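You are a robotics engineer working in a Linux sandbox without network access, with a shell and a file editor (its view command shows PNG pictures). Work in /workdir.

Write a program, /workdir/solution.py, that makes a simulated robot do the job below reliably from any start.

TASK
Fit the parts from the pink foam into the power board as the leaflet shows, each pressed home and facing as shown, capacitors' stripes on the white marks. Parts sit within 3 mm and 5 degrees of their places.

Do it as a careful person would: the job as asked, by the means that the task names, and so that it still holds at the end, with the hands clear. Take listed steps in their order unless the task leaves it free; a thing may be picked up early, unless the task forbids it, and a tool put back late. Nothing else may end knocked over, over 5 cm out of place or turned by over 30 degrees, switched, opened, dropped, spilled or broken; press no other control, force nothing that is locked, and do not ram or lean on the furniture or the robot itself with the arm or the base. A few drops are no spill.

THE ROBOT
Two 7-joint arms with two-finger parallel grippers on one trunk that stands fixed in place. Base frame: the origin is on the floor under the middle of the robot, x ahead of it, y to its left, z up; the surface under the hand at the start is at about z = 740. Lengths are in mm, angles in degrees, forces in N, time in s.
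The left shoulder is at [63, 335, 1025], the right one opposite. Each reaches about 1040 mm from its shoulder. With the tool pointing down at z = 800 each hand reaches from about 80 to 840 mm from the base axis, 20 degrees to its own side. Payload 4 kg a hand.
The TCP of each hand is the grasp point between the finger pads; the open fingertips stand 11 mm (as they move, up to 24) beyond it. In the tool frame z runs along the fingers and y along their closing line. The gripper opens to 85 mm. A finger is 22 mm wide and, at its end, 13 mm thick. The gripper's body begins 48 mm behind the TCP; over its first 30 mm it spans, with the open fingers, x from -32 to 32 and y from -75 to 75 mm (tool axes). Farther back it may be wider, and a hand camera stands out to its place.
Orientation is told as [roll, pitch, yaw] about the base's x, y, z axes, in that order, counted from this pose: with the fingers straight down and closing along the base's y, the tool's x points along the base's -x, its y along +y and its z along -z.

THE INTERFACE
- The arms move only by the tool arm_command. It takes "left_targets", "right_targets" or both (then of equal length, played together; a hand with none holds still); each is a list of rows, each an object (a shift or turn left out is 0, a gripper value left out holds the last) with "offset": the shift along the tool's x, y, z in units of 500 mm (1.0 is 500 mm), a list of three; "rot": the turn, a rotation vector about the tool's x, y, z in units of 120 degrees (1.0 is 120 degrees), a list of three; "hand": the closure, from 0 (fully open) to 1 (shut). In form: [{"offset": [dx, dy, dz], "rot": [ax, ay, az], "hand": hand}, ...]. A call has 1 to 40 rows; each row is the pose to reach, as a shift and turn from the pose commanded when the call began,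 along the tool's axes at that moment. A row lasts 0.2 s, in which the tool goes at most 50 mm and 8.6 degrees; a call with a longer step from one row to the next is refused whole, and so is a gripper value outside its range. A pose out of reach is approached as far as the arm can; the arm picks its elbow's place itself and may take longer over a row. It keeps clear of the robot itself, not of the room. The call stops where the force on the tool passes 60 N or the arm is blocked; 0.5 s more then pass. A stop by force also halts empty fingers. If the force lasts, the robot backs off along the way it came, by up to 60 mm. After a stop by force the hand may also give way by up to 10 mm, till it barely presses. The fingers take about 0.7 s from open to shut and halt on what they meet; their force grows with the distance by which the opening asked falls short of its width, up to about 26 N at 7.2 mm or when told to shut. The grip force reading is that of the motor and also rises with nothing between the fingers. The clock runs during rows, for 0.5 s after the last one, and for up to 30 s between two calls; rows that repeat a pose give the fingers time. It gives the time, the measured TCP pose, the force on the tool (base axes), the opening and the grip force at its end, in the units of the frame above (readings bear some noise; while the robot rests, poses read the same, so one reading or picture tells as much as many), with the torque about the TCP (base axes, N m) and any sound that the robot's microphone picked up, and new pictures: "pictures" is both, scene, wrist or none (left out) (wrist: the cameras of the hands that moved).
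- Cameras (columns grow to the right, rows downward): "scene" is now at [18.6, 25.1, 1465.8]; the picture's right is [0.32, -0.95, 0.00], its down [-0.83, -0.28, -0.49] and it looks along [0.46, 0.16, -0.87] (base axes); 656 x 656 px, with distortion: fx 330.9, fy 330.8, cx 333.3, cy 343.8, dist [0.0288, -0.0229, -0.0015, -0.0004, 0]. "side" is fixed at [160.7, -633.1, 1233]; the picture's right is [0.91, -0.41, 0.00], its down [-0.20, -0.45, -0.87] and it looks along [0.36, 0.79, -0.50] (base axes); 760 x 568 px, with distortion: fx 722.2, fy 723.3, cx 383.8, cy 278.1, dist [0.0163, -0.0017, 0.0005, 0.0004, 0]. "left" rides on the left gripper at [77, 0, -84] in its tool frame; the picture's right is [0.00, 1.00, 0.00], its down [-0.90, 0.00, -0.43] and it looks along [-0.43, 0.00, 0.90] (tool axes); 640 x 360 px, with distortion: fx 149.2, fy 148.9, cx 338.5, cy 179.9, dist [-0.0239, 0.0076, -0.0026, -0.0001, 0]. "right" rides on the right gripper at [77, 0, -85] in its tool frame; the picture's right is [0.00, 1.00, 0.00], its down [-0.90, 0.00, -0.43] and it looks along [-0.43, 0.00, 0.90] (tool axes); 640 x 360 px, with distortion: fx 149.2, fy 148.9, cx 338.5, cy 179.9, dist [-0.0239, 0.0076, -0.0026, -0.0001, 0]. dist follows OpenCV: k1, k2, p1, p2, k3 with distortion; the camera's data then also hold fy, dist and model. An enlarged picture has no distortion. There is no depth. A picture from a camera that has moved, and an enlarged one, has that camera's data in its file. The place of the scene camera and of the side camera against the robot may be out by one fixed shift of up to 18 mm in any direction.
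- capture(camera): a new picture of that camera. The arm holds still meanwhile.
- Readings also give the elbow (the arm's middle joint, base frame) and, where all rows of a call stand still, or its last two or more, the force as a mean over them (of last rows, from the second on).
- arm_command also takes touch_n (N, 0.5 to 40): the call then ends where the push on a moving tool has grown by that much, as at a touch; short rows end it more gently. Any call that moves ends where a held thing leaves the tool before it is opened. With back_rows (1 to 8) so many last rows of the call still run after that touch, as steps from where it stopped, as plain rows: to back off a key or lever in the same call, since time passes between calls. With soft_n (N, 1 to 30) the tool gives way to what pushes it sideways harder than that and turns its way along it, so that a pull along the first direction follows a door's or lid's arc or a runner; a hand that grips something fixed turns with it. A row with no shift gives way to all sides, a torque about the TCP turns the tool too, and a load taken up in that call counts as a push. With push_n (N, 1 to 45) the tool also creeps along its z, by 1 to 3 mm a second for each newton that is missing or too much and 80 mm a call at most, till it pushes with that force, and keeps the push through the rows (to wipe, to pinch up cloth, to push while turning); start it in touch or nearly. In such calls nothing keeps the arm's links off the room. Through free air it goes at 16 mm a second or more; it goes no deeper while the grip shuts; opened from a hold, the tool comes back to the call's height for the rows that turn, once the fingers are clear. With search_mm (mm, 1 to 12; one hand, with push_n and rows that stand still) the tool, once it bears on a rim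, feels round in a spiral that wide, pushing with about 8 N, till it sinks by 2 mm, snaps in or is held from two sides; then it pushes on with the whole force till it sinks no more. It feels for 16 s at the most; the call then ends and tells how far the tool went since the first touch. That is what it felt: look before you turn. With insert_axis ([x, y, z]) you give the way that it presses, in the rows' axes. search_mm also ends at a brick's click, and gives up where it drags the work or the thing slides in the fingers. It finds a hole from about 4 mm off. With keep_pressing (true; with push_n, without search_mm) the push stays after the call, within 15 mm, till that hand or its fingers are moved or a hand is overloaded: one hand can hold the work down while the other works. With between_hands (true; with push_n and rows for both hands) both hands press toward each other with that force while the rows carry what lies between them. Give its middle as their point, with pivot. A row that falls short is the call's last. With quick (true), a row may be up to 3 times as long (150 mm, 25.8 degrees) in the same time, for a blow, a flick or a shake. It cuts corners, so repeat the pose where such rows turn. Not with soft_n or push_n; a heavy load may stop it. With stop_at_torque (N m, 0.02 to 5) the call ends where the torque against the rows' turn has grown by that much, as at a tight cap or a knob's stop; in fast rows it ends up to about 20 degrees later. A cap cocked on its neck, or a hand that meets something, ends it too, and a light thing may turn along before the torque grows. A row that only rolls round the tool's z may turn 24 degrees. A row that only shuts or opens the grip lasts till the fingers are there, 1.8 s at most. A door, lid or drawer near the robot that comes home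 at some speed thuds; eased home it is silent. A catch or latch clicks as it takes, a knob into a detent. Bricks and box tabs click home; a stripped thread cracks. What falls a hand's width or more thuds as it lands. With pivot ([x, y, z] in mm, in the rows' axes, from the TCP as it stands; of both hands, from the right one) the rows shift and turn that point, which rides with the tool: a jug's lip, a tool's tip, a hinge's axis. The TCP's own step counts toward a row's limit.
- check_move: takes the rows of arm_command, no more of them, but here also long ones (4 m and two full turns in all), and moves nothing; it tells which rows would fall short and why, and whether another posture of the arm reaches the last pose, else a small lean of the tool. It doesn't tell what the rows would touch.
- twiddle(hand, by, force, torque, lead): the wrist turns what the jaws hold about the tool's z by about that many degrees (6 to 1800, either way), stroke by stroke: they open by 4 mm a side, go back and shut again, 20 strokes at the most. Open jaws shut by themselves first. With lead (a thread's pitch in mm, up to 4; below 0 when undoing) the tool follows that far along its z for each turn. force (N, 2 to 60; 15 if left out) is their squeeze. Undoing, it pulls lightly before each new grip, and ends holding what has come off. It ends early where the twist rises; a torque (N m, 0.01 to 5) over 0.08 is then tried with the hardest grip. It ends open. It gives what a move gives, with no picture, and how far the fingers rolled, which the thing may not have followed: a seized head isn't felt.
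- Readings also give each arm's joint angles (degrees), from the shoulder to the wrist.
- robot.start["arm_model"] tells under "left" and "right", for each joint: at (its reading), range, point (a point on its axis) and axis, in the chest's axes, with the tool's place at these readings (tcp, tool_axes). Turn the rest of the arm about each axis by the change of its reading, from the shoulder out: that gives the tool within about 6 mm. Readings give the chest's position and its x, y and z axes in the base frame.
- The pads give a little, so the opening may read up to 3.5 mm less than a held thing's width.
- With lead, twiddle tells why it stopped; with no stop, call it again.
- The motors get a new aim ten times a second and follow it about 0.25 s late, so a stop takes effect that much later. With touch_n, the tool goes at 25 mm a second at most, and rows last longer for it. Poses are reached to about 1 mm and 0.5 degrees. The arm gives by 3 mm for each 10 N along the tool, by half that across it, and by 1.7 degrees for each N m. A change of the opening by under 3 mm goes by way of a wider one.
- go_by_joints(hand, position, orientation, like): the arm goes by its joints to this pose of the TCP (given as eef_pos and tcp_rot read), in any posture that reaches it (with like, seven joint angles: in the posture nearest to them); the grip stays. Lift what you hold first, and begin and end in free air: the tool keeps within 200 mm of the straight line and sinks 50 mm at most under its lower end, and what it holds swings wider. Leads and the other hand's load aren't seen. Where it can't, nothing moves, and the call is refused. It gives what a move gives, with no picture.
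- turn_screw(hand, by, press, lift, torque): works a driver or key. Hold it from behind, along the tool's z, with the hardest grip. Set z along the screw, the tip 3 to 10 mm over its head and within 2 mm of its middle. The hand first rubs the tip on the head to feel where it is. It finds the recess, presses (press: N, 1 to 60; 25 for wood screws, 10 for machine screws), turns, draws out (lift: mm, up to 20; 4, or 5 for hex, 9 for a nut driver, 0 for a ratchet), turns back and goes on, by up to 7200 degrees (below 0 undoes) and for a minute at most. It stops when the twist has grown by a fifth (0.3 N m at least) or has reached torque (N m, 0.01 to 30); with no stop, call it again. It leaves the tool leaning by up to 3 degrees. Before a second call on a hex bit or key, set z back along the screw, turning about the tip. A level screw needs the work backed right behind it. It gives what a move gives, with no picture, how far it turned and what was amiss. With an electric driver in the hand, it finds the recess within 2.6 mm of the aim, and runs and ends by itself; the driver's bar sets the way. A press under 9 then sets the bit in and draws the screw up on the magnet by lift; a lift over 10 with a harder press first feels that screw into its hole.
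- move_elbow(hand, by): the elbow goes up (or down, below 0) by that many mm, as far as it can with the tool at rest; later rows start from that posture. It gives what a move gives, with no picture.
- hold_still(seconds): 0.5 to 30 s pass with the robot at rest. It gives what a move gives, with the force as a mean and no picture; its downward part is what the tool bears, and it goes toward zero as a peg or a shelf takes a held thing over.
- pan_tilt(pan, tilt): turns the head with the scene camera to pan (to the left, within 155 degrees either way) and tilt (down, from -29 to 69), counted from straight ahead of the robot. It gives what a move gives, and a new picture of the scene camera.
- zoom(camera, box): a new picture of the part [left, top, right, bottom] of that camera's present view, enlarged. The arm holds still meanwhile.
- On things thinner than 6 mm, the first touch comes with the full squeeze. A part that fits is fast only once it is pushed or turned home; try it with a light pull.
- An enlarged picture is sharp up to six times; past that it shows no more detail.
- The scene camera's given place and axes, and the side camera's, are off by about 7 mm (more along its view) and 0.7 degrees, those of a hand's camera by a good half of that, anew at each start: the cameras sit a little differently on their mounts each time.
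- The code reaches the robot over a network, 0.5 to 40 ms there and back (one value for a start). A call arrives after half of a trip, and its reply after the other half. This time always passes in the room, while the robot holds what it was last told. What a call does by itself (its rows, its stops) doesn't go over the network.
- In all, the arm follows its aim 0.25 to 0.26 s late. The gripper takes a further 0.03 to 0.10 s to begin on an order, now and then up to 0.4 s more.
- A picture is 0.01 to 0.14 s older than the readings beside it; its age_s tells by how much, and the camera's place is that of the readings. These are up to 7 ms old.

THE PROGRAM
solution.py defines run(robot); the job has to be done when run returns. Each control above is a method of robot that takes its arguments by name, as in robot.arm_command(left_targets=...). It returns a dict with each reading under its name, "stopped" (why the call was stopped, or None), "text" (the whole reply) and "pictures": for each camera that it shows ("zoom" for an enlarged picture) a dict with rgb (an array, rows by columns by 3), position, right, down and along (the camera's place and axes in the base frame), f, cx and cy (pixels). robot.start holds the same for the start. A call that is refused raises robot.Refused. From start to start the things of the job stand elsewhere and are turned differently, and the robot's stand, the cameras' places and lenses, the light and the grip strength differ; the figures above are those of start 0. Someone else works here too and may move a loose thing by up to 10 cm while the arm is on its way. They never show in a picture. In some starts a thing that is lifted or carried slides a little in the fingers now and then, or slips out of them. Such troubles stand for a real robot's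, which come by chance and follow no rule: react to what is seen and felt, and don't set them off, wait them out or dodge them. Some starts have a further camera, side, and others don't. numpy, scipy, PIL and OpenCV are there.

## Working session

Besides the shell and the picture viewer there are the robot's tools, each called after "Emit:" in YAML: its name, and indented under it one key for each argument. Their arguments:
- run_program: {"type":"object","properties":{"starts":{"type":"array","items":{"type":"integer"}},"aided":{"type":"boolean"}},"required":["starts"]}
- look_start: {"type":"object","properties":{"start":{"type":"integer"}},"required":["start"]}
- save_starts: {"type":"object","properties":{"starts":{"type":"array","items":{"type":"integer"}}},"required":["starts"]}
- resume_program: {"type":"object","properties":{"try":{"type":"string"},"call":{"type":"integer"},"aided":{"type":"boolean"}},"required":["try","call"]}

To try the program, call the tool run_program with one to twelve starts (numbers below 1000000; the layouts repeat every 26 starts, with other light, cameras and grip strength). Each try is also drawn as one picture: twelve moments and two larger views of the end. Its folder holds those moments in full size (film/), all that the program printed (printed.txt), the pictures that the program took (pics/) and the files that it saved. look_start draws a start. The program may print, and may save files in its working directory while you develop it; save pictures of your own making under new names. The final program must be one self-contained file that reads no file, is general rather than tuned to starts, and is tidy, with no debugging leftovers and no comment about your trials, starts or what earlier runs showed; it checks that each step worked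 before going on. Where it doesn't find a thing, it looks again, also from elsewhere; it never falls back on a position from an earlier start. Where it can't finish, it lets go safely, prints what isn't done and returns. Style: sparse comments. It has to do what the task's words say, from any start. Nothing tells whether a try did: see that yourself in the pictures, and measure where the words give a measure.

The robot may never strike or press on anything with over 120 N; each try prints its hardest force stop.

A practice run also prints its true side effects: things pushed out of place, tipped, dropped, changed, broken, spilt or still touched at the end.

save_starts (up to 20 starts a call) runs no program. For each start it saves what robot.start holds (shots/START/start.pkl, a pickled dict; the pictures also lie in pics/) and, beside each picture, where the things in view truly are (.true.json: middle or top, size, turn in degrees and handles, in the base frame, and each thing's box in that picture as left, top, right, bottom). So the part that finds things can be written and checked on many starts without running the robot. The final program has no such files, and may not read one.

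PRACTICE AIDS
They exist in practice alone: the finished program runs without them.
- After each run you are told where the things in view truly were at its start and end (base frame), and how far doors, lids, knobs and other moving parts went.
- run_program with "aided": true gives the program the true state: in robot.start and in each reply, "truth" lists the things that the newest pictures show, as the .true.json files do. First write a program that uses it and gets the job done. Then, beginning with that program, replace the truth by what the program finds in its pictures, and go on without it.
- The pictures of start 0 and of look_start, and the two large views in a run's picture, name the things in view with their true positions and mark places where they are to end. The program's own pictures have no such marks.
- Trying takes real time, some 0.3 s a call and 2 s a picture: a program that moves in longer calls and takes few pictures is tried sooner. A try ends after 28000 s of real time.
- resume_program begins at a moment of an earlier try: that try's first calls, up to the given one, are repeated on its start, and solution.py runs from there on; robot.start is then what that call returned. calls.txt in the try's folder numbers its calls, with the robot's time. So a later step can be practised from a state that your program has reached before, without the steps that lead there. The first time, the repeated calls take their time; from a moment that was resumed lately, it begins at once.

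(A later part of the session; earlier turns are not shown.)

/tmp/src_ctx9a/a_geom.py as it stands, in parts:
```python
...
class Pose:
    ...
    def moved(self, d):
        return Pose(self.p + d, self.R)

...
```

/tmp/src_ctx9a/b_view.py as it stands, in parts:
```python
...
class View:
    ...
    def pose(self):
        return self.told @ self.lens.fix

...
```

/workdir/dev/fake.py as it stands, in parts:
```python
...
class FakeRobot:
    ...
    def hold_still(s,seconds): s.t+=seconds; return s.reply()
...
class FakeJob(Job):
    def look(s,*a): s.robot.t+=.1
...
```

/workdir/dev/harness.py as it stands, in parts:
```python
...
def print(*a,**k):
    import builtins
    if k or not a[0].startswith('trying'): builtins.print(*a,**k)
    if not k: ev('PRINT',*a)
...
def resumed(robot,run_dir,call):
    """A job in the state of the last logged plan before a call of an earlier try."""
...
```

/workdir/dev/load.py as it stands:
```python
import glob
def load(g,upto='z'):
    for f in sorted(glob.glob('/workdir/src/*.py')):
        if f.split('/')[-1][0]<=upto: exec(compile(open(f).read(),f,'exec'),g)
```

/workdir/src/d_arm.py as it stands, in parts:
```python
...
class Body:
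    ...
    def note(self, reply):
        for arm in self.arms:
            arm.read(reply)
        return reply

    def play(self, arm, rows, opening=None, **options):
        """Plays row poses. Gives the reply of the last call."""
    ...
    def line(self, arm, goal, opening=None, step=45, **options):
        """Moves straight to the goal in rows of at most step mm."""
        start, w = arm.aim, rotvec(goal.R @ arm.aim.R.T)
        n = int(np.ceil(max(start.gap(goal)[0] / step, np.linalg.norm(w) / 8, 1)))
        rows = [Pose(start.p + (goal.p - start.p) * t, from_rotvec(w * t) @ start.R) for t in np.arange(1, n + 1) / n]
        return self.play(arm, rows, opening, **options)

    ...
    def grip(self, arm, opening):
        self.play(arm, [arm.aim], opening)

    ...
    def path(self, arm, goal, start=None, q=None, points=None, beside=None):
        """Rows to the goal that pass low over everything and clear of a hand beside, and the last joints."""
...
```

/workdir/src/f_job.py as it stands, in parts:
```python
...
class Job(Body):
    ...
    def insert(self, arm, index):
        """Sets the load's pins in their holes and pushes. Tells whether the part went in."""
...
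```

```bash
cd /workdir; python3 - <<'E'
import pickle,numpy as np
np.set_printoptions(precision=1,suppress=True,linewidth=220)
def recs(d):
    out=[]
    with open(d+'/recs.pkl','rb') as f:
        while True:
            try: out.append(pickle.load(f))
            except EOFError: return out
R=recs('runs/023_start17')
for r in R:
    if 306<=r['n']<=334 or 396<=r['n']<=398:
        if 'left_eef_pos' in r:
            g=lambda h:f"{np.array(r[h+'_eef_pos'])} {np.array(r[h+'_tcp_rot']).round()} F{np.array(r.get(h+'_mean force',r[h+'_ft_force']))} w{r[h+'_width']} g{r[h+'_finger_force']}"
            print(r['n'],r['name'][:4],r['clock'],'L',g('left'),'R',g('right'),(r['stopped'] or '')[:30])
E
```

```text
306 arm_ 373.6 L [405.3  39.  828. ] [-0.  0.  9.] F[0.4 0.  0.1] w31.9 g0.1 R [ 480.3 -562.5  969.6] [ 0. -0. 56.] F[ 0.6  0.3 -0.9] w59.5 g0.0 
308 arm_ 374.3 L [403.9  38.4 801.2] [-0.  0. 10.] F[ 0.1 -1.  -0.2] w31.9 g0.0 R [ 480.3 -562.5  969.7] [ 0. -0. 56.] F[-0.3 -0.4 -0.1] w59.5 g0.0 
309 arm_ 375.0 L [403.7  37.  800. ] [-0.  0.  9.] F[-0.2 -0.2  0.6] w31.9 g0.1 R [ 480.3 -562.5  969.6] [ 0. -0. 56.] F[0.  0.2 1. ] w59.5 g0.0 
310 arm_ 376.7 L [403.7  37.8 782.6] [-0.  0.  9.] F[-0.1 -0.2  0. ] w31.9 g0.1 R [ 480.3 -562.5  969.6] [ 0. -0. 56.] F[ 0.   0.2 -0.9] w59.5 g0.2 
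311 arm_ 377.4 L [403.7  36.5 783.9] [-0.  0.  9.] F[-0.7 -0.7  0. ] w31.9 g0.1 R [ 480.3 -562.5  969.6] [ 0. -0. 56.] F[-0.3  0.1 -0.7] w59.5 g0.0 
312 arm_ 378.2 L [403.4  37.6 783.7] [-0.  0.  9.] F[-0.1  0.7 -0.4] w31.9 g0.1 R [ 480.3 -562.5  969.6] [ 0. -0. 56.] F[ 0.6  0.  -0.9] w59.5 g0.0 
313 arm_ 379.3 L [403.4  37.6 783.9] [-0.  0. 10.] F[ 0.1 -0.1  0.2] w22.1 g41.1 R [ 480.3 -562.5  969.7] [ 0. -0. 56.] F[-0.1  0.1  0.2] w59.5 g0.1 
314 arm_ 380.6 L [403.3  37.8 783.8] [0. 0. 9.] F[0.  0.  1.8] w22.1 g40.7 R [ 481.3 -562.6  969.7] [ 0. -0. 56.] F[-0.1 -0.1  0.2] w0.0 g32.9 
315 arm_ 384.3 L [403.3  37.7 783.8] [0. 0. 9.] F[0.9 0.  3.1] w22.1 g41.3 R [404.4 -55.8 819. ] [40.  0.  0.] F[-0.5  0.2  0.3] w0.0 g32.9 
316 arm_ 385.1 L [403.3  37.7 783.8] [0. 0. 9.] F[0.7 0.8 3.9] w22.1 g41.2 R [408.3 -54.5 785.6] [40.  0.  0.] F[-0.4 -0.2  0.1] w0.0 g32.9 
317 arm_ 386.6 L [403.3  37.8 783.7] [0. 0. 9.] F[0.4 0.4 1.7] w22.1 g40.8 R [410.3 -57.7 776.5] [40.  0.  0.] F[ 0.3 -0.2  1.1] w0.0 g32.9 stopped in row 5 (right hand):
318 arm_ 387.7 L [403.3  37.9 783.7] [0. 0. 9.] F[ 0.  -0.1  1.5] w22.1 g40.2 R [410.4 -57.5 776.4] [40. -0.  0.] F[-0.1 -4.1 15.4] w0.0 g33.1 
319 hold 390.2 L [403.3  37.8 783.7] [0. 0. 9.] F[1.  0.6 0.1] w22.1 g41.2 R [410.4 -57.5 776.4] [40. -0.  0.] F[-1.2 -3.9 15.7] w0.0 g33.2 
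320 arm_ 390.9 L [403.5  38.2 784.3] [0. 0. 9.] F[ 2.2  1.6 -5.4] w21.8 g42.0 R [410.5 -57.  776.5] [40. -0.  0.] F[-0.6 -2.2 14.5] w0.0 g32.6 
321 hold 393.4 L [403.4  38.  786.6] [0. 0. 9.] F[ 0.6  3.5 -1.8] w22.0 g40.8 R [411.8 -57.  776.5] [40. -0.  0.] F[-0.2 -2.8 15.3] w0.0 g33.3 
322 arm_ 394.1 L [403.2  38.  787.8] [0. 0. 9.] F[ 0.4  1.9 -6.8] w22.0 g40.0 R [411.9 -56.8 776.6] [40. -0.  0.] F[ 1.1 -0.6 13.1] w0.0 g33.0 
323 hold 396.6 L [402.9  37.6 789.7] [0. 0. 9.] F[-0.1  3.2 -1. ] w22.0 g41.0 R [412.  -56.8 776.5] [40. -0.  0.] F[ 0.6 -2.3 14.8] w0.0 g32.7 
324 arm_ 397.4 L [403.4  37.5 790.5] [0. 0. 9.] F[-0.7  4.  -3.8] w22.0 g40.8 R [412.3 -57.  776.6] [40. -0. -0.] F[ 1.1 -1.6 13.1] w0.0 g33.0 
325 hold 399.9 L [403.3  37.1 792.3] [0. 0. 9.] F[-1.3  2.7 -1.6] w22.0 g40.8 R [412.7 -57.  776.5] [40. -0. -0.] F[ 1.2 -1.6 14.2] w0.0 g33.6 
326 arm_ 400.6 L [405.5  35.9 798.4] [-0.  0.  9.] F[ 2.4 -1.9  3.4] w0.2 g21.3 R [412.8 -56.9 776.5] [40. -0. -0.] F[ 1.3 -2.7 16.5] w0.0 g32.9 
327 hold 403.1 L [404.4  37.1 795.3] [0. 0. 9.] F[0.4 0.3 3.3] w0.2 g31.8 R [411.9 -57.1 776.7] [40. -0.  0.] F[ 0.5 -2.2 14.6] w0.0 g32.9 
328 arm_ 404.0 L [404.4  37.4 795.2] [0. 0. 9.] F[ 0.3 -0.1  0.4] w0.2 g31.6 R [410.4 -57.1 789. ] [40.  0.  0.] F[ 0.6  0.1 -0.6] w0.0 g32.6 stopped in row 2 (left hand): 
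329 arm_ 404.9 L [404.2  37.4 795.2] [0. 0. 9.] F[-0.4  0.1  0.6] w6.1 g0.0 R [410.4 -57.3 788.7] [40.  0.  0.] F[-0.1 -0.3  0.1] w0.0 g33.6 
330 arm_ 407.2 L [405.2  36.5 839.8] [0. 0. 9.] F[ 0.4  0.7 -0.3] w6.1 g0.1 R [410.4 -57.3 788.7] [40.  0.  0.] F[-0.3  0.7  0.2] w0.0 g32.8 
331 arm_ 408.1 L [404.9  36.4 839.3] [0. 0. 9.] F[-0.  -0.1 -0.1] w6.1 g0.1 R [410.4 -57.3 788.7] [40.  0.  0.] F[ 0.3  0.1 -0.1] w6.1 g0.1 
332 arm_ 410.5 L [405.   36.4 839.3] [0. 0. 9.] F[-0.1  0.2 -0.4] w6.1 g0.2 R [409.6 -87.7 824.1] [40.  0. -0.] F[0.6 0.6 0.1] w6.1 g0.0 
333 arm_ 414.2 L [403.6 629.  966.2] [-0. -0. 90.] F[-0.9 -0.4  0.4] w6.1 g0.0 R [409.7 -87.4 824.5] [40.  0.  0.] F[-0.7 -0.7 -0.2] w6.1 g0.0 
334 move 416.5 L [403.6 628.8 967. ] [ 0.  0. 90.] F[ 0.  -0.1  0.4] w6.1 g0.0 R [409.7 -87.5 824.5] [40.  0.  0.] F[-0.6 -0.1 -0.9] w6.1 g0.0 
396 arm_ 494.2 L [419.3  36.8 799.9] [   0.    2. -175.] F[ 0.2 -0.6  0.2] w31.7 g0.0 R [ 481.7 -559.6  966.6] [ 0.  0. 57.] F[ 0.  -0.2 -0.1] w60.1 g0.0 
397 arm_ 494.9 L [420.2  37.1 799.6] [   0.    2. -175.] F[-0.3  0.7  0.4] w31.7 g0.1 R [ 481.6 -559.7  966.6] [ 0.  0. 57.] F[-0.3  0.3  0.5] w59.6 g0.1 
398 arm_ 495.6 L [420.1  38.4 800.7] [   0.    2. -175.] F[0.  0.9 0.7] w31.7 g0.2 R [ 481.6 -559.6  966.6] [ 0.  0. 57.] F[0.4 0.3 0.2] w59.6 g0.1 
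```

```bash
cd /workdir; cat > solution.py <<'E'
import sys; sys.path.insert(0,'/workdir/dev')
from harness import *
import harness
def run(robot):
    job,part=harness.resumed(robot,'023_start17',318); L,R=job.arms
    def probe(tag):
        r=job.note(job.robot.hold_still(seconds=1)); job.robot.capture(camera='scene'); T=list(job.robot.truth); job.look(L,part.middle,3); T+=job.robot.truth
        T={t['name'][:7]:np.r_[t['centre'],t['yaw'],t.get('tilt',0)] for t in T if t['name'][:4]=='rect' or np.linalg.norm((np.array(t['centre'])-part.middle)[:2])<30}
        print(tag,L.pose.p,'w',L.width,'F',np.array(r['left_mean force']),'R',np.array(r['right_mean force']),T,flush=True)
    probe('0')
    for k in range(3):
        job.play(L,[L.aim.moved(3*Z)]); probe('up')
    job.grip(L,32); probe('open')
    job.line(L,L.aim.moved(-9*Z)); probe('down'); job.grip(L,0); probe('shut')
    for k in range(3):
        job.play(L,[L.aim.moved(3*Z)]); probe('up')
    job.grip(L,32); probe('open')
    job.line(R,R.aim.moved(20*Z)); probe('helper up'); probe('')
E
```

```text
(no output)
```

Emit:
resume_program:
  try: "023_start17"
  call: 318
  aided: true

```text
start 17: the program ran to its end; ended at 420 s after 50 calls; force stops 0; side effects: none; picture: runs/024_start17/film.png
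truly, at the start (base frame, mm): bare power board middle [417.0, 298.0, 755.0], turned -90.0 degrees; mains connector middle [277.0, -125.0, 745.0], turned -44.0 degrees; output connector middle [542.0, -167.0, 745.0], turned 74.0 degrees; mains capacitor middle [403.0, 37.0, 759.0], turned -81.0 degrees; mains capacitor middle [589.0, -214.0, 745.0], turned -98.0 degrees; film capacitor middle [288.0, -67.0, 744.0], turned 136.0 degrees; relay middle [476.0, 91.0, 747.0], turned 126.0 degrees; rectifier middle [443.0, -45.0, 760.0], turned -90.0 degrees; electrolytic capacitor middle [541.0, 105.0, 747.0], turned -78.0 degrees; electrolytic capacitor middle [279.0, 70.0, 747.0], turned 74.0 degrees; electrolytic capacitor middle [575.0, 9.0, 748.0], turned 89.0 degrees; electrolytic capacitor middle [444.0, -248.0, 748.0], turned -93.0 degrees; electrolytic capacitor middle [586.0, 114.0, 748.0], turned 18.0 degrees; line choke middle [575.0, -62.0, 749.0], turned 151.0 degrees; line choke middle [303.0, -13.0, 749.0], turned -87.0 degrees; standby transformer middle [262.0, 145.0, 751.0], turned 119.0 degrees
truly, at the end (base frame, mm): bare power board middle [417.0, 298.0, 755.0], turned -90.0 degrees; mains connector middle [355.0, 401.0, 773.0], turned -90.0 degrees; output connector middle [437.0, 194.0, 773.0], turned -90.0 degrees; mains capacitor middle [416.0, 39.0, 759.0], turned -87.0 degrees; mains capacitor middle [589.0, -214.0, 745.0], turned -98.0 degrees; film capacitor middle [397.0, 348.0, 775.0], turned 90.0 degrees; relay middle [476.0, 91.0, 747.0], turned 126.0 degrees; rectifier middle [447.0, -47.0, 760.0], turned -97.0 degrees; electrolytic capacitor middle [541.0, 105.0, 747.0], turned -78.0 degrees; electrolytic capacitor middle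 [279.0, 70.0, 747.0], turned 74.0 degrees; electrolytic capacitor middle [575.0, 9.0, 748.0], turned 89.0 degrees; electrolytic capacitor middle [444.0, -248.0, 748.0], turned -93.0 degrees; electrolytic capacitor middle [586.0, 114.0, 748.0], turned 18.0 degrees; line choke middle [576.0, -63.0, 749.0], turned 152.0 degrees; line choke middle [302.0, -13.0, 749.0], turned -90.0 degrees; standby transformer middle [262.0, 145.0, 751.0], turned 119.0 degrees
0 [404.4  38.8 785.9] w 21.9 F [ 0.7 -0.2  0.1] R [-1.1 -1.2 14.5] {'mains c': array([402.,  38., 759., -80.,   0.]), 'rectifi': array([442., -43., 760., -89.,   0.])}
up [404.9  40.4 788.4] w 22.2 F [ 1.1  3.7 -1.2] R [-0.8 -3.2 14.9] {'mains c': array([404.,  40., 759., -80.,   0.]), 'rectifi': array([440., -46., 760., -93.,   0.])}
up [403.9  38.9 791.3] w 22.2 F [-0.1  2.6 -2.6] R [-0.  -2.1 14.3] {'mains c': array([403.,  38., 759., -81.,   0.]), 'rectifi': array([438., -47., 760., -93.,   0.])}
up [405.3  38.  794.8] w 0.0 F [-0.4  0.5  2.9] R [ 0.2 -2.4 15. ] {'mains c': array([406.,  36., 759., -85.,   0.]), 'rectifi': array([439., -49., 760., -95.,   0.])}
open [404.7  38.  795. ] w 32.0 F [ 0.2  0.1 -0.1] R [-0.5 -3.1 15.3] {'mains c': array([406.,  36., 759., -83.,   0.]), 'rectifi': array([440., -49., 760., -95.,   0.])}
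down [404.4  37.5 786.9] w 32.0 F [-0.1  0.2  0.1] R [-0.9 -2.9 15.5] {'mains c': array([406.,  36., 759., -83.,   0.]), 'rectifi': array([440., -49., 760., -95.,   0.])}
shut [403.7  37.3 787.5] w 22.3 F [-2.  -0.8  2. ] R [ 0.6  0.2 14. ] {'mains c': array([406.,  37., 759., -84.,   0.]), 'rectifi': array([440., -47., 760., -95.,   0.])}
up [404.5  37.5 788.9] w 22.3 F [-1.9 -0.8  0.5] R [ 1.   1.  13.8] {'mains c': array([406.,  37., 759., -83.,   0.]), 'rectifi': array([440., -47., 760., -95.,   0.])}
up [404.1  38.7 791.4] w 22.4 F [-2.1 -1.3 -0.8] R [ 1.6  1.7 13.2] {'mains c': array([405.,  38., 759., -82.,   0.]), 'rectifi': array([442., -45., 760., -93.,   0.])}
up [404.2  38.3 795. ] w 0.2 F [-0.5 -0.1  1.5] R [ 3.2  0.1 13.9] {'mains c': array([414.,  40., 759., -86.,   0.]), 'rectifi': array([447., -45., 760., -95.,   0.])}
open [404.1  38.  795. ] w 31.7 F [-0.1 -0.   0. ] R [ 3.1 -0.4 13.8] {'mains c': array([420.,  41., 759., -85.,   0.]), 'rectifi': array([450., -46., 760., -97.,   0.])}
helper up [404.2  38.  794.9] w 31.7 F [-0.1 -0.1  0.1] R [0.1 0.  0.2] {'mains c': array([416.,  39., 759., -87.,   1.]), 'rectifi': array([447., -47., 760., -97.,   0.])}
 [404.2  38.  794.9] w 31.7 F [-0.  -0.1  0.1] R [ 0.2  0.  -0.3] {'mains c': array([416.,  39., 759., -87.,   1.]), 'rectifi': array([447., -47., 760., -97.,   0.])}
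```

```bash
cd /workdir; wc -l src/*.py; ls dev runs | head -80; cat dev/stub.py; du -sh runs; df -h . | tail -1
```

```text
   100 src/a_geom.py
   192 src/b_view.py
   190 src/b_z_models.py
   335 src/c_fit.py
   307 src/c_world.py
   298 src/d_arm.py
   154 src/e_grasp.py
   622 src/f_job.py
  2198 total
dev:
__pycache__
ba.py
base.py
data.py
data2.py
ed.py
exp_survey.py
f
fake.py
fits.py
fk
harness.py
kin0.py
lg
load.py
off.py
old_d_arm.py
py
r42
replay.py
sheet.py
spy.py
story.py
stub.py
sv
t1.py
t10.py
t11.py
t12.py
t2.py
t20.py
t21.py
t22.py
t23.py
t24.py
t3.py
t30.py
t31.py
t32.py
t33.py
t34.py
t35.py
t36.py
t37.py
t38.py
t39.py
t4.py
t40.py
t41.py
t42.py
t43.py
t44.py
t45.py
t46.py
t5.py
t50.py
t51.py
t52.py
t53.py
t54.py
t55.py
t56.py
t57.py
t6.py
t60.py
t61.py
t62.py
t63.py
t7.py
t8.py
t9.py
t_cal.py
x1.py

runs:
003_start1
004_start1
005_start1
005_start27
import sys; sys.path.insert(0,'/workdir/dev')
import harness
harness.SECONDS=3600; harness.TROUBLES=12
run=harness.run
1.8G	runs
/dev/vda        252G  3.5G   78G   5% /
```

```bash
cd /workdir; cat src/a_geom.py src/b_view.py src/b_z_models.py
```

```text
"""Fits the parts of the power board in the leaflet's order.

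Lying parts are picked from above by the right hand and handed to the left one, which takes them by
their top, sets their pins in the holes and presses them home. All poses come from the hand cameras,
by fitting small solid models to the pictures. Lengths are in mm, angles in degrees.
"""
import itertools
from functools import cached_property

import cv2
import numpy as np
from scipy import ndimage
from scipy.optimize import least_squares
from scipy.spatial import ConvexHull, cKDTree
from scipy.spatial.distance import cdist
from scipy.spatial.transform import Rotation

cv2.setNumThreads(1)

X, Y, Z = np.eye(3)
TOOL_DOWN = np.diag([-1.0, 1.0, -1.0])


class Trouble(Exception):
    """A step did not work."""


class Lost(Trouble):
    """A thing is not where it was thought to be."""


def unit(v):
    v = np.asarray(v, float)
    return v / np.maximum(np.linalg.norm(v, axis=-1, keepdims=True), 1e-9)


def turn(axis, degrees):
    x, y, z = axis
    k = np.array([[0, -z, y], [z, 0, -x], [-y, x, 0]])
    a = np.radians(degrees)
    return np.eye(3) + np.sin(a) * k + (1 - np.cos(a)) * k @ k


def rotvec(R):
    return Rotation.from_matrix(R).as_rotvec(degrees=True)


def from_rotvec(w):
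    return Rotation.from_rotvec(w, degrees=True).as_matrix()


def angle(a, b):
    return np.degrees(np.arccos(np.clip(unit(a) @ unit(b), -1, 1)))


def heading(v):
    return np.degrees(np.arctan2(v[1], v[0]))


def wrap(degrees):
    return (degrees + 180) % 360 - 180


def align(a, b):
    """The least rotation that takes direction a to b."""
    axis = np.cross(a, b)
    if np.linalg.norm(axis) < 1e-8:
        axis = np.cross(a, X if abs(unit(a)[0]) < 0.9 else Y)
    return turn(unit(axis), angle(a, b))


class Pose:
    def __init__(self, p=(0, 0, 0), R=np.eye(3)):
        self.p, self.R = np.array(p, float), np.array(R, float)

    def __matmul__(self, other):
        return Pose(self.p + self.R @ other.p, self.R @ other.R)

    def __call__(self, points):
        return np.asarray(points, float) @ self.R.T + self.p

    def inv(self):
        return Pose(-self.R.T @ self.p, self.R.T)

    def moved(self, d):
        return Pose(self.p + d, self.R)

    def along(self, d):
        return Pose(self.p + self.R @ np.asarray(d, float), self.R)

    def turned(self, R, about):
        return Pose(about + R @ (self.p - about), R @ self.R)

    def gap(self, other):
        return np.linalg.norm(self.p - other.p), np.linalg.norm(rotvec(self.R.T @ other.R))


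def upright(p, yaw, pitch=0.0):
    """A tool pose that points down, pitched about its closing line."""
    return Pose(p, turn(Z, yaw) @ turn(Y, pitch) @ TOOL_DOWN)


# ---------------------------------------------------------------- pictures

class Lens:
    """How a camera really sits on its mount, against what is told."""

    def __init__(self):
        self.fix, self.gain = Pose(), 1.0


class View:
    def __init__(self, picture, lens, covers=()):
        self.rgb, self.lens, self.covers = picture['rgb'], lens, list(covers)
        axes = Rotation.from_matrix(np.array([picture['right'], picture['down'], picture['along']]).T)
        self.told = Pose(picture['position'], axes.as_matrix())
        self.f, self.centre = picture['f'], np.array([picture['cx'], picture['cy']])
        self.size = np.array(self.rgb.shape[1::-1])

    @property
    def pose(self):
        return self.told @ self.lens.fix

    @cached_property
    def bins(self):
        return colour_bins(self.rgb).astype(np.uint16)

    @property
    def matrix(self):
        f, back = self.f * self.lens.gain, self.pose.inv()
        return np.array([[f, 0, self.centre[0]], [0, f, self.centre[1]], [0, 0, 1]]) @ np.c_[back.R, back.p]

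    def project(self, points):
        M = self.matrix
        q = np.asarray(points, float) @ M[:, :3].T + M[:, 3]
        return q[..., :2] / np.maximum(q[..., 2:], 1e-3)

    def shows(self, points, margin=0):
        uv = self.project(points)
        return ((uv >= margin) & (uv <= self.size - 1 - margin)).all(-1)

    def rays(self, uv):
        xy = (np.asarray(uv, float) - self.centre) / (self.f * self.lens.gain)
        return np.concatenate([xy, np.ones_like(xy[..., :1])], -1) @ self.pose.R.T

    def on_level(self, uv, z):
        rays, eye = self.rays(uv), self.pose.p
        return eye + rays * (z - eye[2]) / np.minimum(rays[..., 2:], -1e-3)

    def scale(self, point):
        """Pixels per mm at a point."""
        return self.f / max(self.pose.inv()(point)[2], 1)

    def silhouette(self, solids, margin=0):
        """The pixels that the solids take up."""
        mask = np.zeros(self.rgb.shape[:2], np.uint8)
        for solid in solids:
            ahead = solid.corners[self.pose.inv()(solid.corners)[:, 2] > 10]
            if len(ahead) > 2:
                cv2.fillConvexPoly(mask, cv2.convexHull(self.project(ahead).astype(np.int32)), 1)
        return cv2.dilate(mask, np.ones((2 * margin + 1,) * 2)) > 0

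    def flatten(self, image, grid, z):
        """An image of this view as it lies on a level, with 0 where nothing is seen."""
        to_grid = np.array([[grid.step, 0, grid.low[0]], [0, grid.step, grid.low[1]], [0, 0, z], [0, 0, 1]])
        H = self.matrix @ to_grid
        flat = cv2.warpPerspective(image, H, grid.shape[::-1], flags=cv2.INTER_LINEAR | cv2.WARP_INVERSE_MAP)
        flat[H[2, 0] * np.arange(grid.shape[1]) + H[2, 1] * np.arange(grid.shape[0])[:, None] + H[2, 2] <= 0] = 0
        return flat


def stitch(pictures):
    """One picture from several enlarged ones that a camera took from one place."""
    f = min(picture['f'] for picture in pictures)
    spans = np.array([(np.array([(0, 0), picture['rgb'].shape[1::-1]]) - (picture['cx'], picture['cy'])) * f / picture['f']
                      for picture in pictures])
    low, size = spans[:, 0].min(0), (spans[:, 1].max(0) - spans[:, 0].min(0)).astype(int)
    total = 0
    for picture, span in zip(pictures, spans):
        rows, columns = (np.minimum(np.arange(n), np.arange(n)[::-1]) + 1.0 for n in picture['rgb'].shape[:2])
        weight = np.outer(rows, columns).astype(np.float32)[..., None]
        shift = np.c_[np.eye(2) * f / picture['f'], span[0] - low]
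        total = total + cv2.warpAffine(np.dstack([picture['rgb'] * weight, weight]), shift, tuple(size.tolist()))
    rgb = np.rint(total[..., :3] / np.maximum(total[..., 3:], 1e-6)).astype(np.uint8)
    return dict(pictures[0], rgb=rgb, f=f, cx=-low[0], cy=-low[1])


class Grid:
    """Cells on the table: columns run along x, rows along y."""

    def __init__(self, centre, reach, step):
        self.low, self.step = np.asarray(centre[:2]) - reach, step
        self.shape = tuple(int(n) for n in (np.ones(2) * reach * 2 / step + 1)[::-1])

    def points(self, z=0.0):
        rows, columns = np.indices(self.shape)
        return np.dstack([self.at(rows, columns), np.broadcast_to(z, self.shape)])

    def at(self, rows, columns):
        return self.low + self.step * np.stack([columns, rows], -1)

    def cells(self, points):
        index = np.rint((np.asarray(points)[..., :2] - self.low) / self.step).astype(int)
        return np.clip(index[..., 1], 0, self.shape[0] - 1), np.clip(index[..., 0], 0, self.shape[1] - 1)


def hue_mask(rgb, low, high, saturation, value=40):
    h, s, v = cv2.split(cv2.cvtColor(rgb, cv2.COLOR_RGB2HSV))
    return ((h.astype(int) * 2 - low) % 360 <= (high - low) % 360) & (s >= saturation) & (v >= value)


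def pinkish(rgb):
    return hue_mask(rgb, 335, 14, 30, 110) & ~hue_mask(rgb, 335, 14, 150)


def orange(rgb):
    return hue_mask(rgb, 22, 44, 140, 70)


def printed_board(rgb):
    return orange(rgb) | (rgb.min(-1) > 0.7 * rgb.max(-1)) & (rgb[..., 0] > 110)


def find_dots(view, centre, ground):
    """Pixels of the small dark holes in a level face of the given colour."""
    grid = Grid(centre, 160, 0.4)
    red = view.flatten(view.rgb[..., 0].astype(np.float32), grid, centre[2])
    plain = view.flatten(ground(view.rgb).astype(np.float32), grid, centre[2])
    blur = lambda image, mm: cv2.GaussianBlur(image, (0, 0), mm / grid.step)
    dark = 1 - blur(red, 0.8) / (blur(red, 2.5) + 1)
    ring = np.hypot(*np.mgrid[-10:11, -10:11]) * grid.step
    ring = ((ring > 2.8) & (ring < 4)).astype(np.float32)
    ringed = cv2.filter2D(plain, -1, ring / ring.sum()) > 0.6
    rows, columns = np.nonzero((dark == cv2.dilate(dark, np.ones((7, 7)))) & (dark > 0.2) & ringed)
    found = []
    for r, c in zip(rows, columns):
        patch = dark[r - 1:r + 2, c - 1:c + 2]
        if patch.shape != (3, 3):
            continue
        slope = np.array([patch[1, 2] - patch[1, 0], patch[2, 1] - patch[0, 1]]) / 2
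        cross = (patch[2, 2] + patch[0, 0] - patch[0, 2] - patch[2, 0]) / 4
        bend = np.array([[patch[1] @ [1, -2, 1], cross], [cross, patch[:, 1] @ [1, -2, 1]]])
        if np.linalg.det(bend) > 0.19 * np.trace(bend) ** 2:
            found.append([*(grid.at(r, c) - np.linalg.solve(bend, slope) * grid.step), centre[2]])
    found = np.reshape(found, (-1, 3))
    return view.project(found[view.shows(found, 8)])


def best_shift(moving, fixed, reach, tolerance):
    """The shift that lays most of the moving points on fixed ones, and how many."""
    shifts = (fixed[None] - moving[:, None]).reshape(-1, 2)
    shifts = shifts[np.linalg.norm(shifts, axis=1) < reach]
    if not len(shifts):
        return np.zeros(2), 0
    near = np.linalg.norm(shifts[None] - shifts[:, None], axis=2) / tolerance
    best = np.clip(1 - near ** 2, 0, 1).sum(1).argmax()
    return shifts[near[best] < 1].mean(0), int((near[best] < 1).sum())


def calibrate(views, centre, ground):
    """Finds the mount of a camera from the holes of one face, seen from all sides. Gives the face's height."""
    lens, dots = views[0].lens, [find_dots(view, centre, ground) for view in views]

    def spots(x):
        lens.fix, lens.gain = Pose(x[:3], from_rotvec(x[3:6])), 1 + x[6] / 100
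        return [view.on_level(uv, centre[2] + x[7])[:, :2] for view, uv in zip(views, dots)]

    def misses(x, groups):
        points = np.vstack(spots(x))
        counts = np.bincount(groups)
        means = np.c_[np.bincount(groups, points[:, 0]), np.bincount(groups, points[:, 1])] / counts[:, None]
        return (points - means[groups])[counts[groups] > 1].ravel()

    x, usual = np.zeros(8), np.array([4, 4, 4, 0.5, 0.5, 0.5, 0.2, 15])
    for reach, tolerance in ((20, 2.4), (5, 1.5), (1, 0.8)):
        known, groups = np.zeros((0, 2)), []
        for points in spots(x):
            for point in points + best_shift(points, known, reach, tolerance)[0]:
                gaps = np.linalg.norm(known - point, axis=1)
                if len(gaps) and gaps.min() < tolerance:
                    groups.append(gaps.argmin())
                else:
                    groups.append(len(known))
                    known = np.vstack([known, point])
        groups = np.array(groups, int)
        if len(groups) - len(known) < 30:
            spots(np.zeros(8))
            raise Trouble('too few holes were seen to calibrate a camera')
        x = least_squares(lambda x: np.r_[misses(x, groups), 0.15 * x / usual], x, loss='cauchy',
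                          f_scale=tolerance / 4).x
    spots(x)
    return centre[2] + x[7]


# ---------------------------------------------------------------- models

PIN = 6.0

# Each paint: its colour in good light, its darkest shade and its gloss.
PAINTS = {
    'white': ((245, 238, 222), 0.35, 8), 'beige': ((222, 200, 146), 0.33, 12), 'yellow': ((205, 176, 38), 0.55, 26),
    'red': ((175, 51, 42), 0.52, 27), 'cyan': ((45, 141, 169), 0.42, 28), 'blue': ((40, 64, 140), 0.45, 21),
    'green': ((42, 92, 54), 0.42, 15), 'lime': ((58, 156, 80), 0.45, 16), 'black': ((55, 50, 48), 0.28, 12),
    'copper': ((186, 79, 26), 0.18, 5), 'brown': ((66, 42, 35), 0.42, 14), 'metal': ((214, 211, 204), 0.22, 30),
}


class Solid:
    """A convex body of one paint."""

    def __init__(self, corners, paint=None, planes=None):
        self.corners, self.paint = np.asarray(corners, float), paint
        self.planes = np.unique(ConvexHull(corners).equations.round(5), axis=0) if planes is None else planes

    def placed(self, pose):
        normals = self.planes[:, :3] @ pose.R.T
        return Solid(pose(self.corners), self.paint, np.c_[normals, self.planes[:, 3] - normals @ pose.p])

    def distance(self, points):
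        """At most the distance of the points from the body; below 0 inside."""
        return (points @ self.planes[:, :3].T + self.planes[:, 3]).max(-1)


def block(xs, ys, zs, paint=None, bevel=0.0):
    spans = np.array([(-s / 2, s / 2) if np.isscalar(s) else s for s in (xs, ys, zs)], float)
    signs = np.array(list(itertools.product((-1, 1), repeat=3)))
    halves = np.abs(spans[:, 1] - spans[:, 0]) / 2 - bevel * (1 - np.eye(3))
    return Solid(spans.mean(1) + (signs[:, None] * halves).reshape(-1, 3), paint)


def lathe(profile, paint, pose=Pose(), angles=np.arange(0, 360, 15)):
    a = np.radians(angles)
    return Solid(pose(np.vstack([np.c_[r * np.cos(a), r * np.sin(a), 0 * a + z] for r, z in profile])), paint)


def plain_box(width, depth, height, paint, bevel):
    return [block(width, depth, (0, height), paint, bevel)]


def printed_box(width, depth, height, paint, ink):
    lines = [block(width * share, (y - depth / 20, y + depth / 20), (height - 0.5, height + 0.1), ink)
             for share, y in ((0.7, -0.22 * depth), (0.42, 0), (0.7, 0.22 * depth))]
    return plain_box(width, depth, height, paint, 0.9) + lines


def socket(width, paint):
    walls = [block(width, (s * 4.2, s * 5), (2, 13), paint) for s in (-1, 1)]
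    ends = [block((s * (width / 2 - 0.8), s * width / 2), 10, (2, 13), paint) for s in (-1, 1)]
    return [block(width, 10, (0, 2), paint), block(width - 1.6, 8.4, (2, 8), 'black')] + walls + ends


def can(width, height, paint):
    r = width / 2
    stripe = [(r + 0.1, 0.12 * height), (r + 0.1, height - 0.8), (r - 0.7, height + 0.1), (0.78 * r, height + 0.1)]
    return [lathe([(r - 0.6, 0), (r, 0.8), (r, height - 0.9), (r - 0.8, height)], paint),
            lathe([(0.76 * r, height - 1), (0.76 * r, height + 0.15)], 'metal'),
            lathe(stripe, 'white', angles=np.linspace(151, 209, 5))]


def choke():
    coil = lathe([(8.6, -9.5), (8.6, 9.5)], 'copper', Pose((0, 0, 12.6), turn(Y, 90)), np.arange(0, 360, 20))
    ends = [block((s * 9, s * 13), 18, (3, 23.5), 'black') for s in (-1, 1)]
    return ends + [block(26, 18, (0, 4.3), 'black'), block(26, 6.8, (21, 25), 'black'),
                   block(1.4, 17.8, (3, 21.7), 'black'), coil]


def transformer(width, depth, height, paint):
    return [block(0.645 * width, 0.91 * depth, (2, height), paint, 1.6 + width / 36),
            block(0.74 * width, depth, (0, 3.6 + width / 36), 'black'),
            block(width - 0.4, 0.5 * depth, (0, 0.885 * height), 'black', 0.7),
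            block(width, 0.26 * depth, (0.13 * height, 0.885 * height + 0.3), paint),
            block(0.44 * width, (-0.38 * depth, -0.165 * depth), (height - 1, height + 0.15), 'white')]


def heat_sink():
    fins = [block((x - 0.55, x + 0.55), (1, 9.3), (0, 33), 'metal') for x in np.linspace(-19.3, 19.3, 7)]
    screw = lathe([(2.3, 5.5), (2.3, 7.2)], 'metal', Pose((0, 0, 17.6), turn(X, 90)), np.arange(0, 360, 45))
    return [block(39.7, (-1, 1.6), (0, 33), 'metal'), block(15, (-6, -1), (2, 22.5), 'black'), screw] + fins


def skin(solids, step):
    """Points spread over the outside of some solids."""
    points = []
    for solid in solids:
        low, high = solid.corners.min(0), solid.corners.max(0)
        ticks = [np.linspace(a, b, int((b - a) / step) + 2) for a, b in zip(low, high)]
        lattice = np.stack(np.meshgrid(*ticks), -1).reshape(-1, 3)
        out = lattice @ solid.planes[:, :3].T + solid.planes[:, 3]
        lattice -= out.max(1, keepdims=True) * solid.planes[out.argmax(1), :3]
        points.append(lattice[(np.abs(out.max(1)) < 0.5 * step) & (solid.distance(lattice) < 0.3)])
    points = np.vstack(points)
    return points[np.min([solid.distance(points) for solid in solids], 0) > -0.2]


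class Kind:
    """A sort of part. Its frame is that of the board, with the origin under its body when it is home.

    The body is what the cameras see; the bulk, where it differs, is what the fingers meet.
    """

    def __init__(self, name, body, pins, faces=False, rolls=False, bulk=None):
        self.name, self.faces, self.rolls = name, faces, rolls
        self.pins = np.array([(-pins / 2, 0), (pins / 2, 0)] if np.isscalar(pins) else pins, float)
        legs = [lathe([(0.15, -PIN), (0.65, 1.3 - PIN), (0.65, 0.5)], 'metal', Pose((*pin, 0)), np.arange(0, 360, 60))
                for pin in self.pins]
        self.solids, self.marks = body + legs, [solid for solid in body if np.ptp(solid.corners[:, 2]) < 0.7]
        corners = np.vstack([solid.corners for solid in body])
        self.low, self.high = corners.min(0), corners.max(0)
        self.height = round(self.high[2])
        self.hull = Solid(np.vstack([solid.corners for solid in self.solids]))
        self.middle = (self.low + self.high) / 2
        self.radius = np.linalg.norm(self.hull.corners - self.middle, axis=1).max()
        self.paints = list(dict.fromkeys(solid.paint for solid in self.solids))
        self.skin = skin((bulk or body) + legs, 1.4)
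        self.weight = 1.6e-5 * np.prod(self.high - self.low)
        self.stencils = None


KINDS = {
    'AC': Kind('mains connector', socket(14, 'white'), 8),
    'DC': Kind('output connector', socket(22, 'beige'), 16),
    'C4': Kind('film capacitor', printed_box(24, 9, 17, 'red', 'white'), 20),
    'CX': Kind('mains capacitor', printed_box(22, 11, 18, 'yellow', 'yellow'), 15),
    'BD': Kind('rectifier', printed_box(26, 6, 20, 'black', 'white'), 18),
    'RY': Kind('relay', printed_box(20, 15, 20, 'cyan', 'white'), 12),
    'C2': Kind('green capacitor', can(16, 25, 'green'), 7.5, faces=True, rolls=True),
    'C3': Kind('blue capacitor', can(13, 21, 'blue'), 5, faces=True, rolls=True),
    'LF': Kind('line choke', choke(), 18, bulk=[block(26, 18, (0, 25))]),
    'T1': Kind('main transformer', transformer(44, 48, 32, 'yellow'), [(-12, -20), (12, -20), (0, 20)], faces=True,
               bulk=[block(44, 48, (0, 32))]),
    'T2': Kind('standby transformer', transformer(23, 22, 20, 'lime'), 13, faces=True,
               bulk=[block(23, 22, (0, 20))]),
    'HS': Kind('heat sink', heat_sink(), 30, faces=True,
               bulk=[block(40, (-1, 9.3), (0, 33)), block(15, (-6, 0), (2, 22.5))]),
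    'C1': Kind('bulk capacitor', can(29.7, 40, 'brown'), 10, faces=True, rolls=True),
}

# The places on the board, in the order of the leaflet's steps.
STEPS = [
    [('AC', -103, -62), ('DC', 104, 20)],
    [('C4', -50, -20), ('CX', -64, -62), ('CX', -98, 20)],
    [('BD', -50, 62), ('RY', -18, -62)],
    [('C3', 68, -62), ('C3', 102, -62), ('C2', 66, -20), ('C2', 102, -20), ('C2', 66, 20)],
    [('LF', -98, -20), ('LF', -98, 62)],
    [('T2', 28, -62), ('T1', 12, 0)],
    [('HS', 5, 62), ('HS', 75, 62)],
    [('C1', -48, 20)],
]


def fingertip(opening):
    """How far the fingers reach beyond the TCP."""
    return np.sqrt(57.5 ** 2 - (opening / 2 - 5.5) ** 2) - 33


def hand_boxes(opening, width=None):
    """The spans in x, y and z of the pieces of a hand, while it closes from the opening to the width."""
    width = opening if width is None else width
    inner, outer, tip = width / 2, opening / 2, fingertip(width)
    finger = [(11, inner, outer + 7.5, tip - 38, tip), (8, outer + 7, outer + 13.5, tip - 40, tip - 5),
              (14, inner + 2, outer + 18, tip - 50, tip - 36), (20, 0, outer + 35, -80, tip - 45)]
    boxes = [((-x, x), sorted((s * a, s * b)), (back, front)) for x, a, b, back, front in finger for s in (-1, 1)]
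    boxes += [((-38, 38), (-42, 42), (-140, -48)), ((30, 98), (-14, 14), (-130, -72)),
              ((-58, -30), (-25, 25), (-120, -75)), ((-45, 82), (-48, 48), (-170, -138)),
              ((-50, 50), (-50, 50), (-330, -170))]
    return np.array(boxes, float)


def hand_solids(opening):
    """What a hand hides from a camera."""
    boxes = hand_boxes(opening)[:9]
    boxes[6, 1, 1], boxes[7, 1, 0], boxes[8, 0] = -opening / 2 - 2, opening / 2 + 2, (-32, 32)
    return [block(*box) for box in boxes]


def hand_points(opening, boxes=np.s_[:], step=9):
    points = []
    for box in hand_boxes(opening)[boxes]:
        ticks = [np.linspace(a, b, int((b - a) / (step if box[2, 1] > -100 else 3 * step)) + 2) for a, b in box]
        lattice = np.stack(np.meshgrid(*ticks), -1).reshape(-1, 3)
        points.append(lattice[(lattice[..., None] == box).any((1, 2))])
    return np.vstack(points)
```

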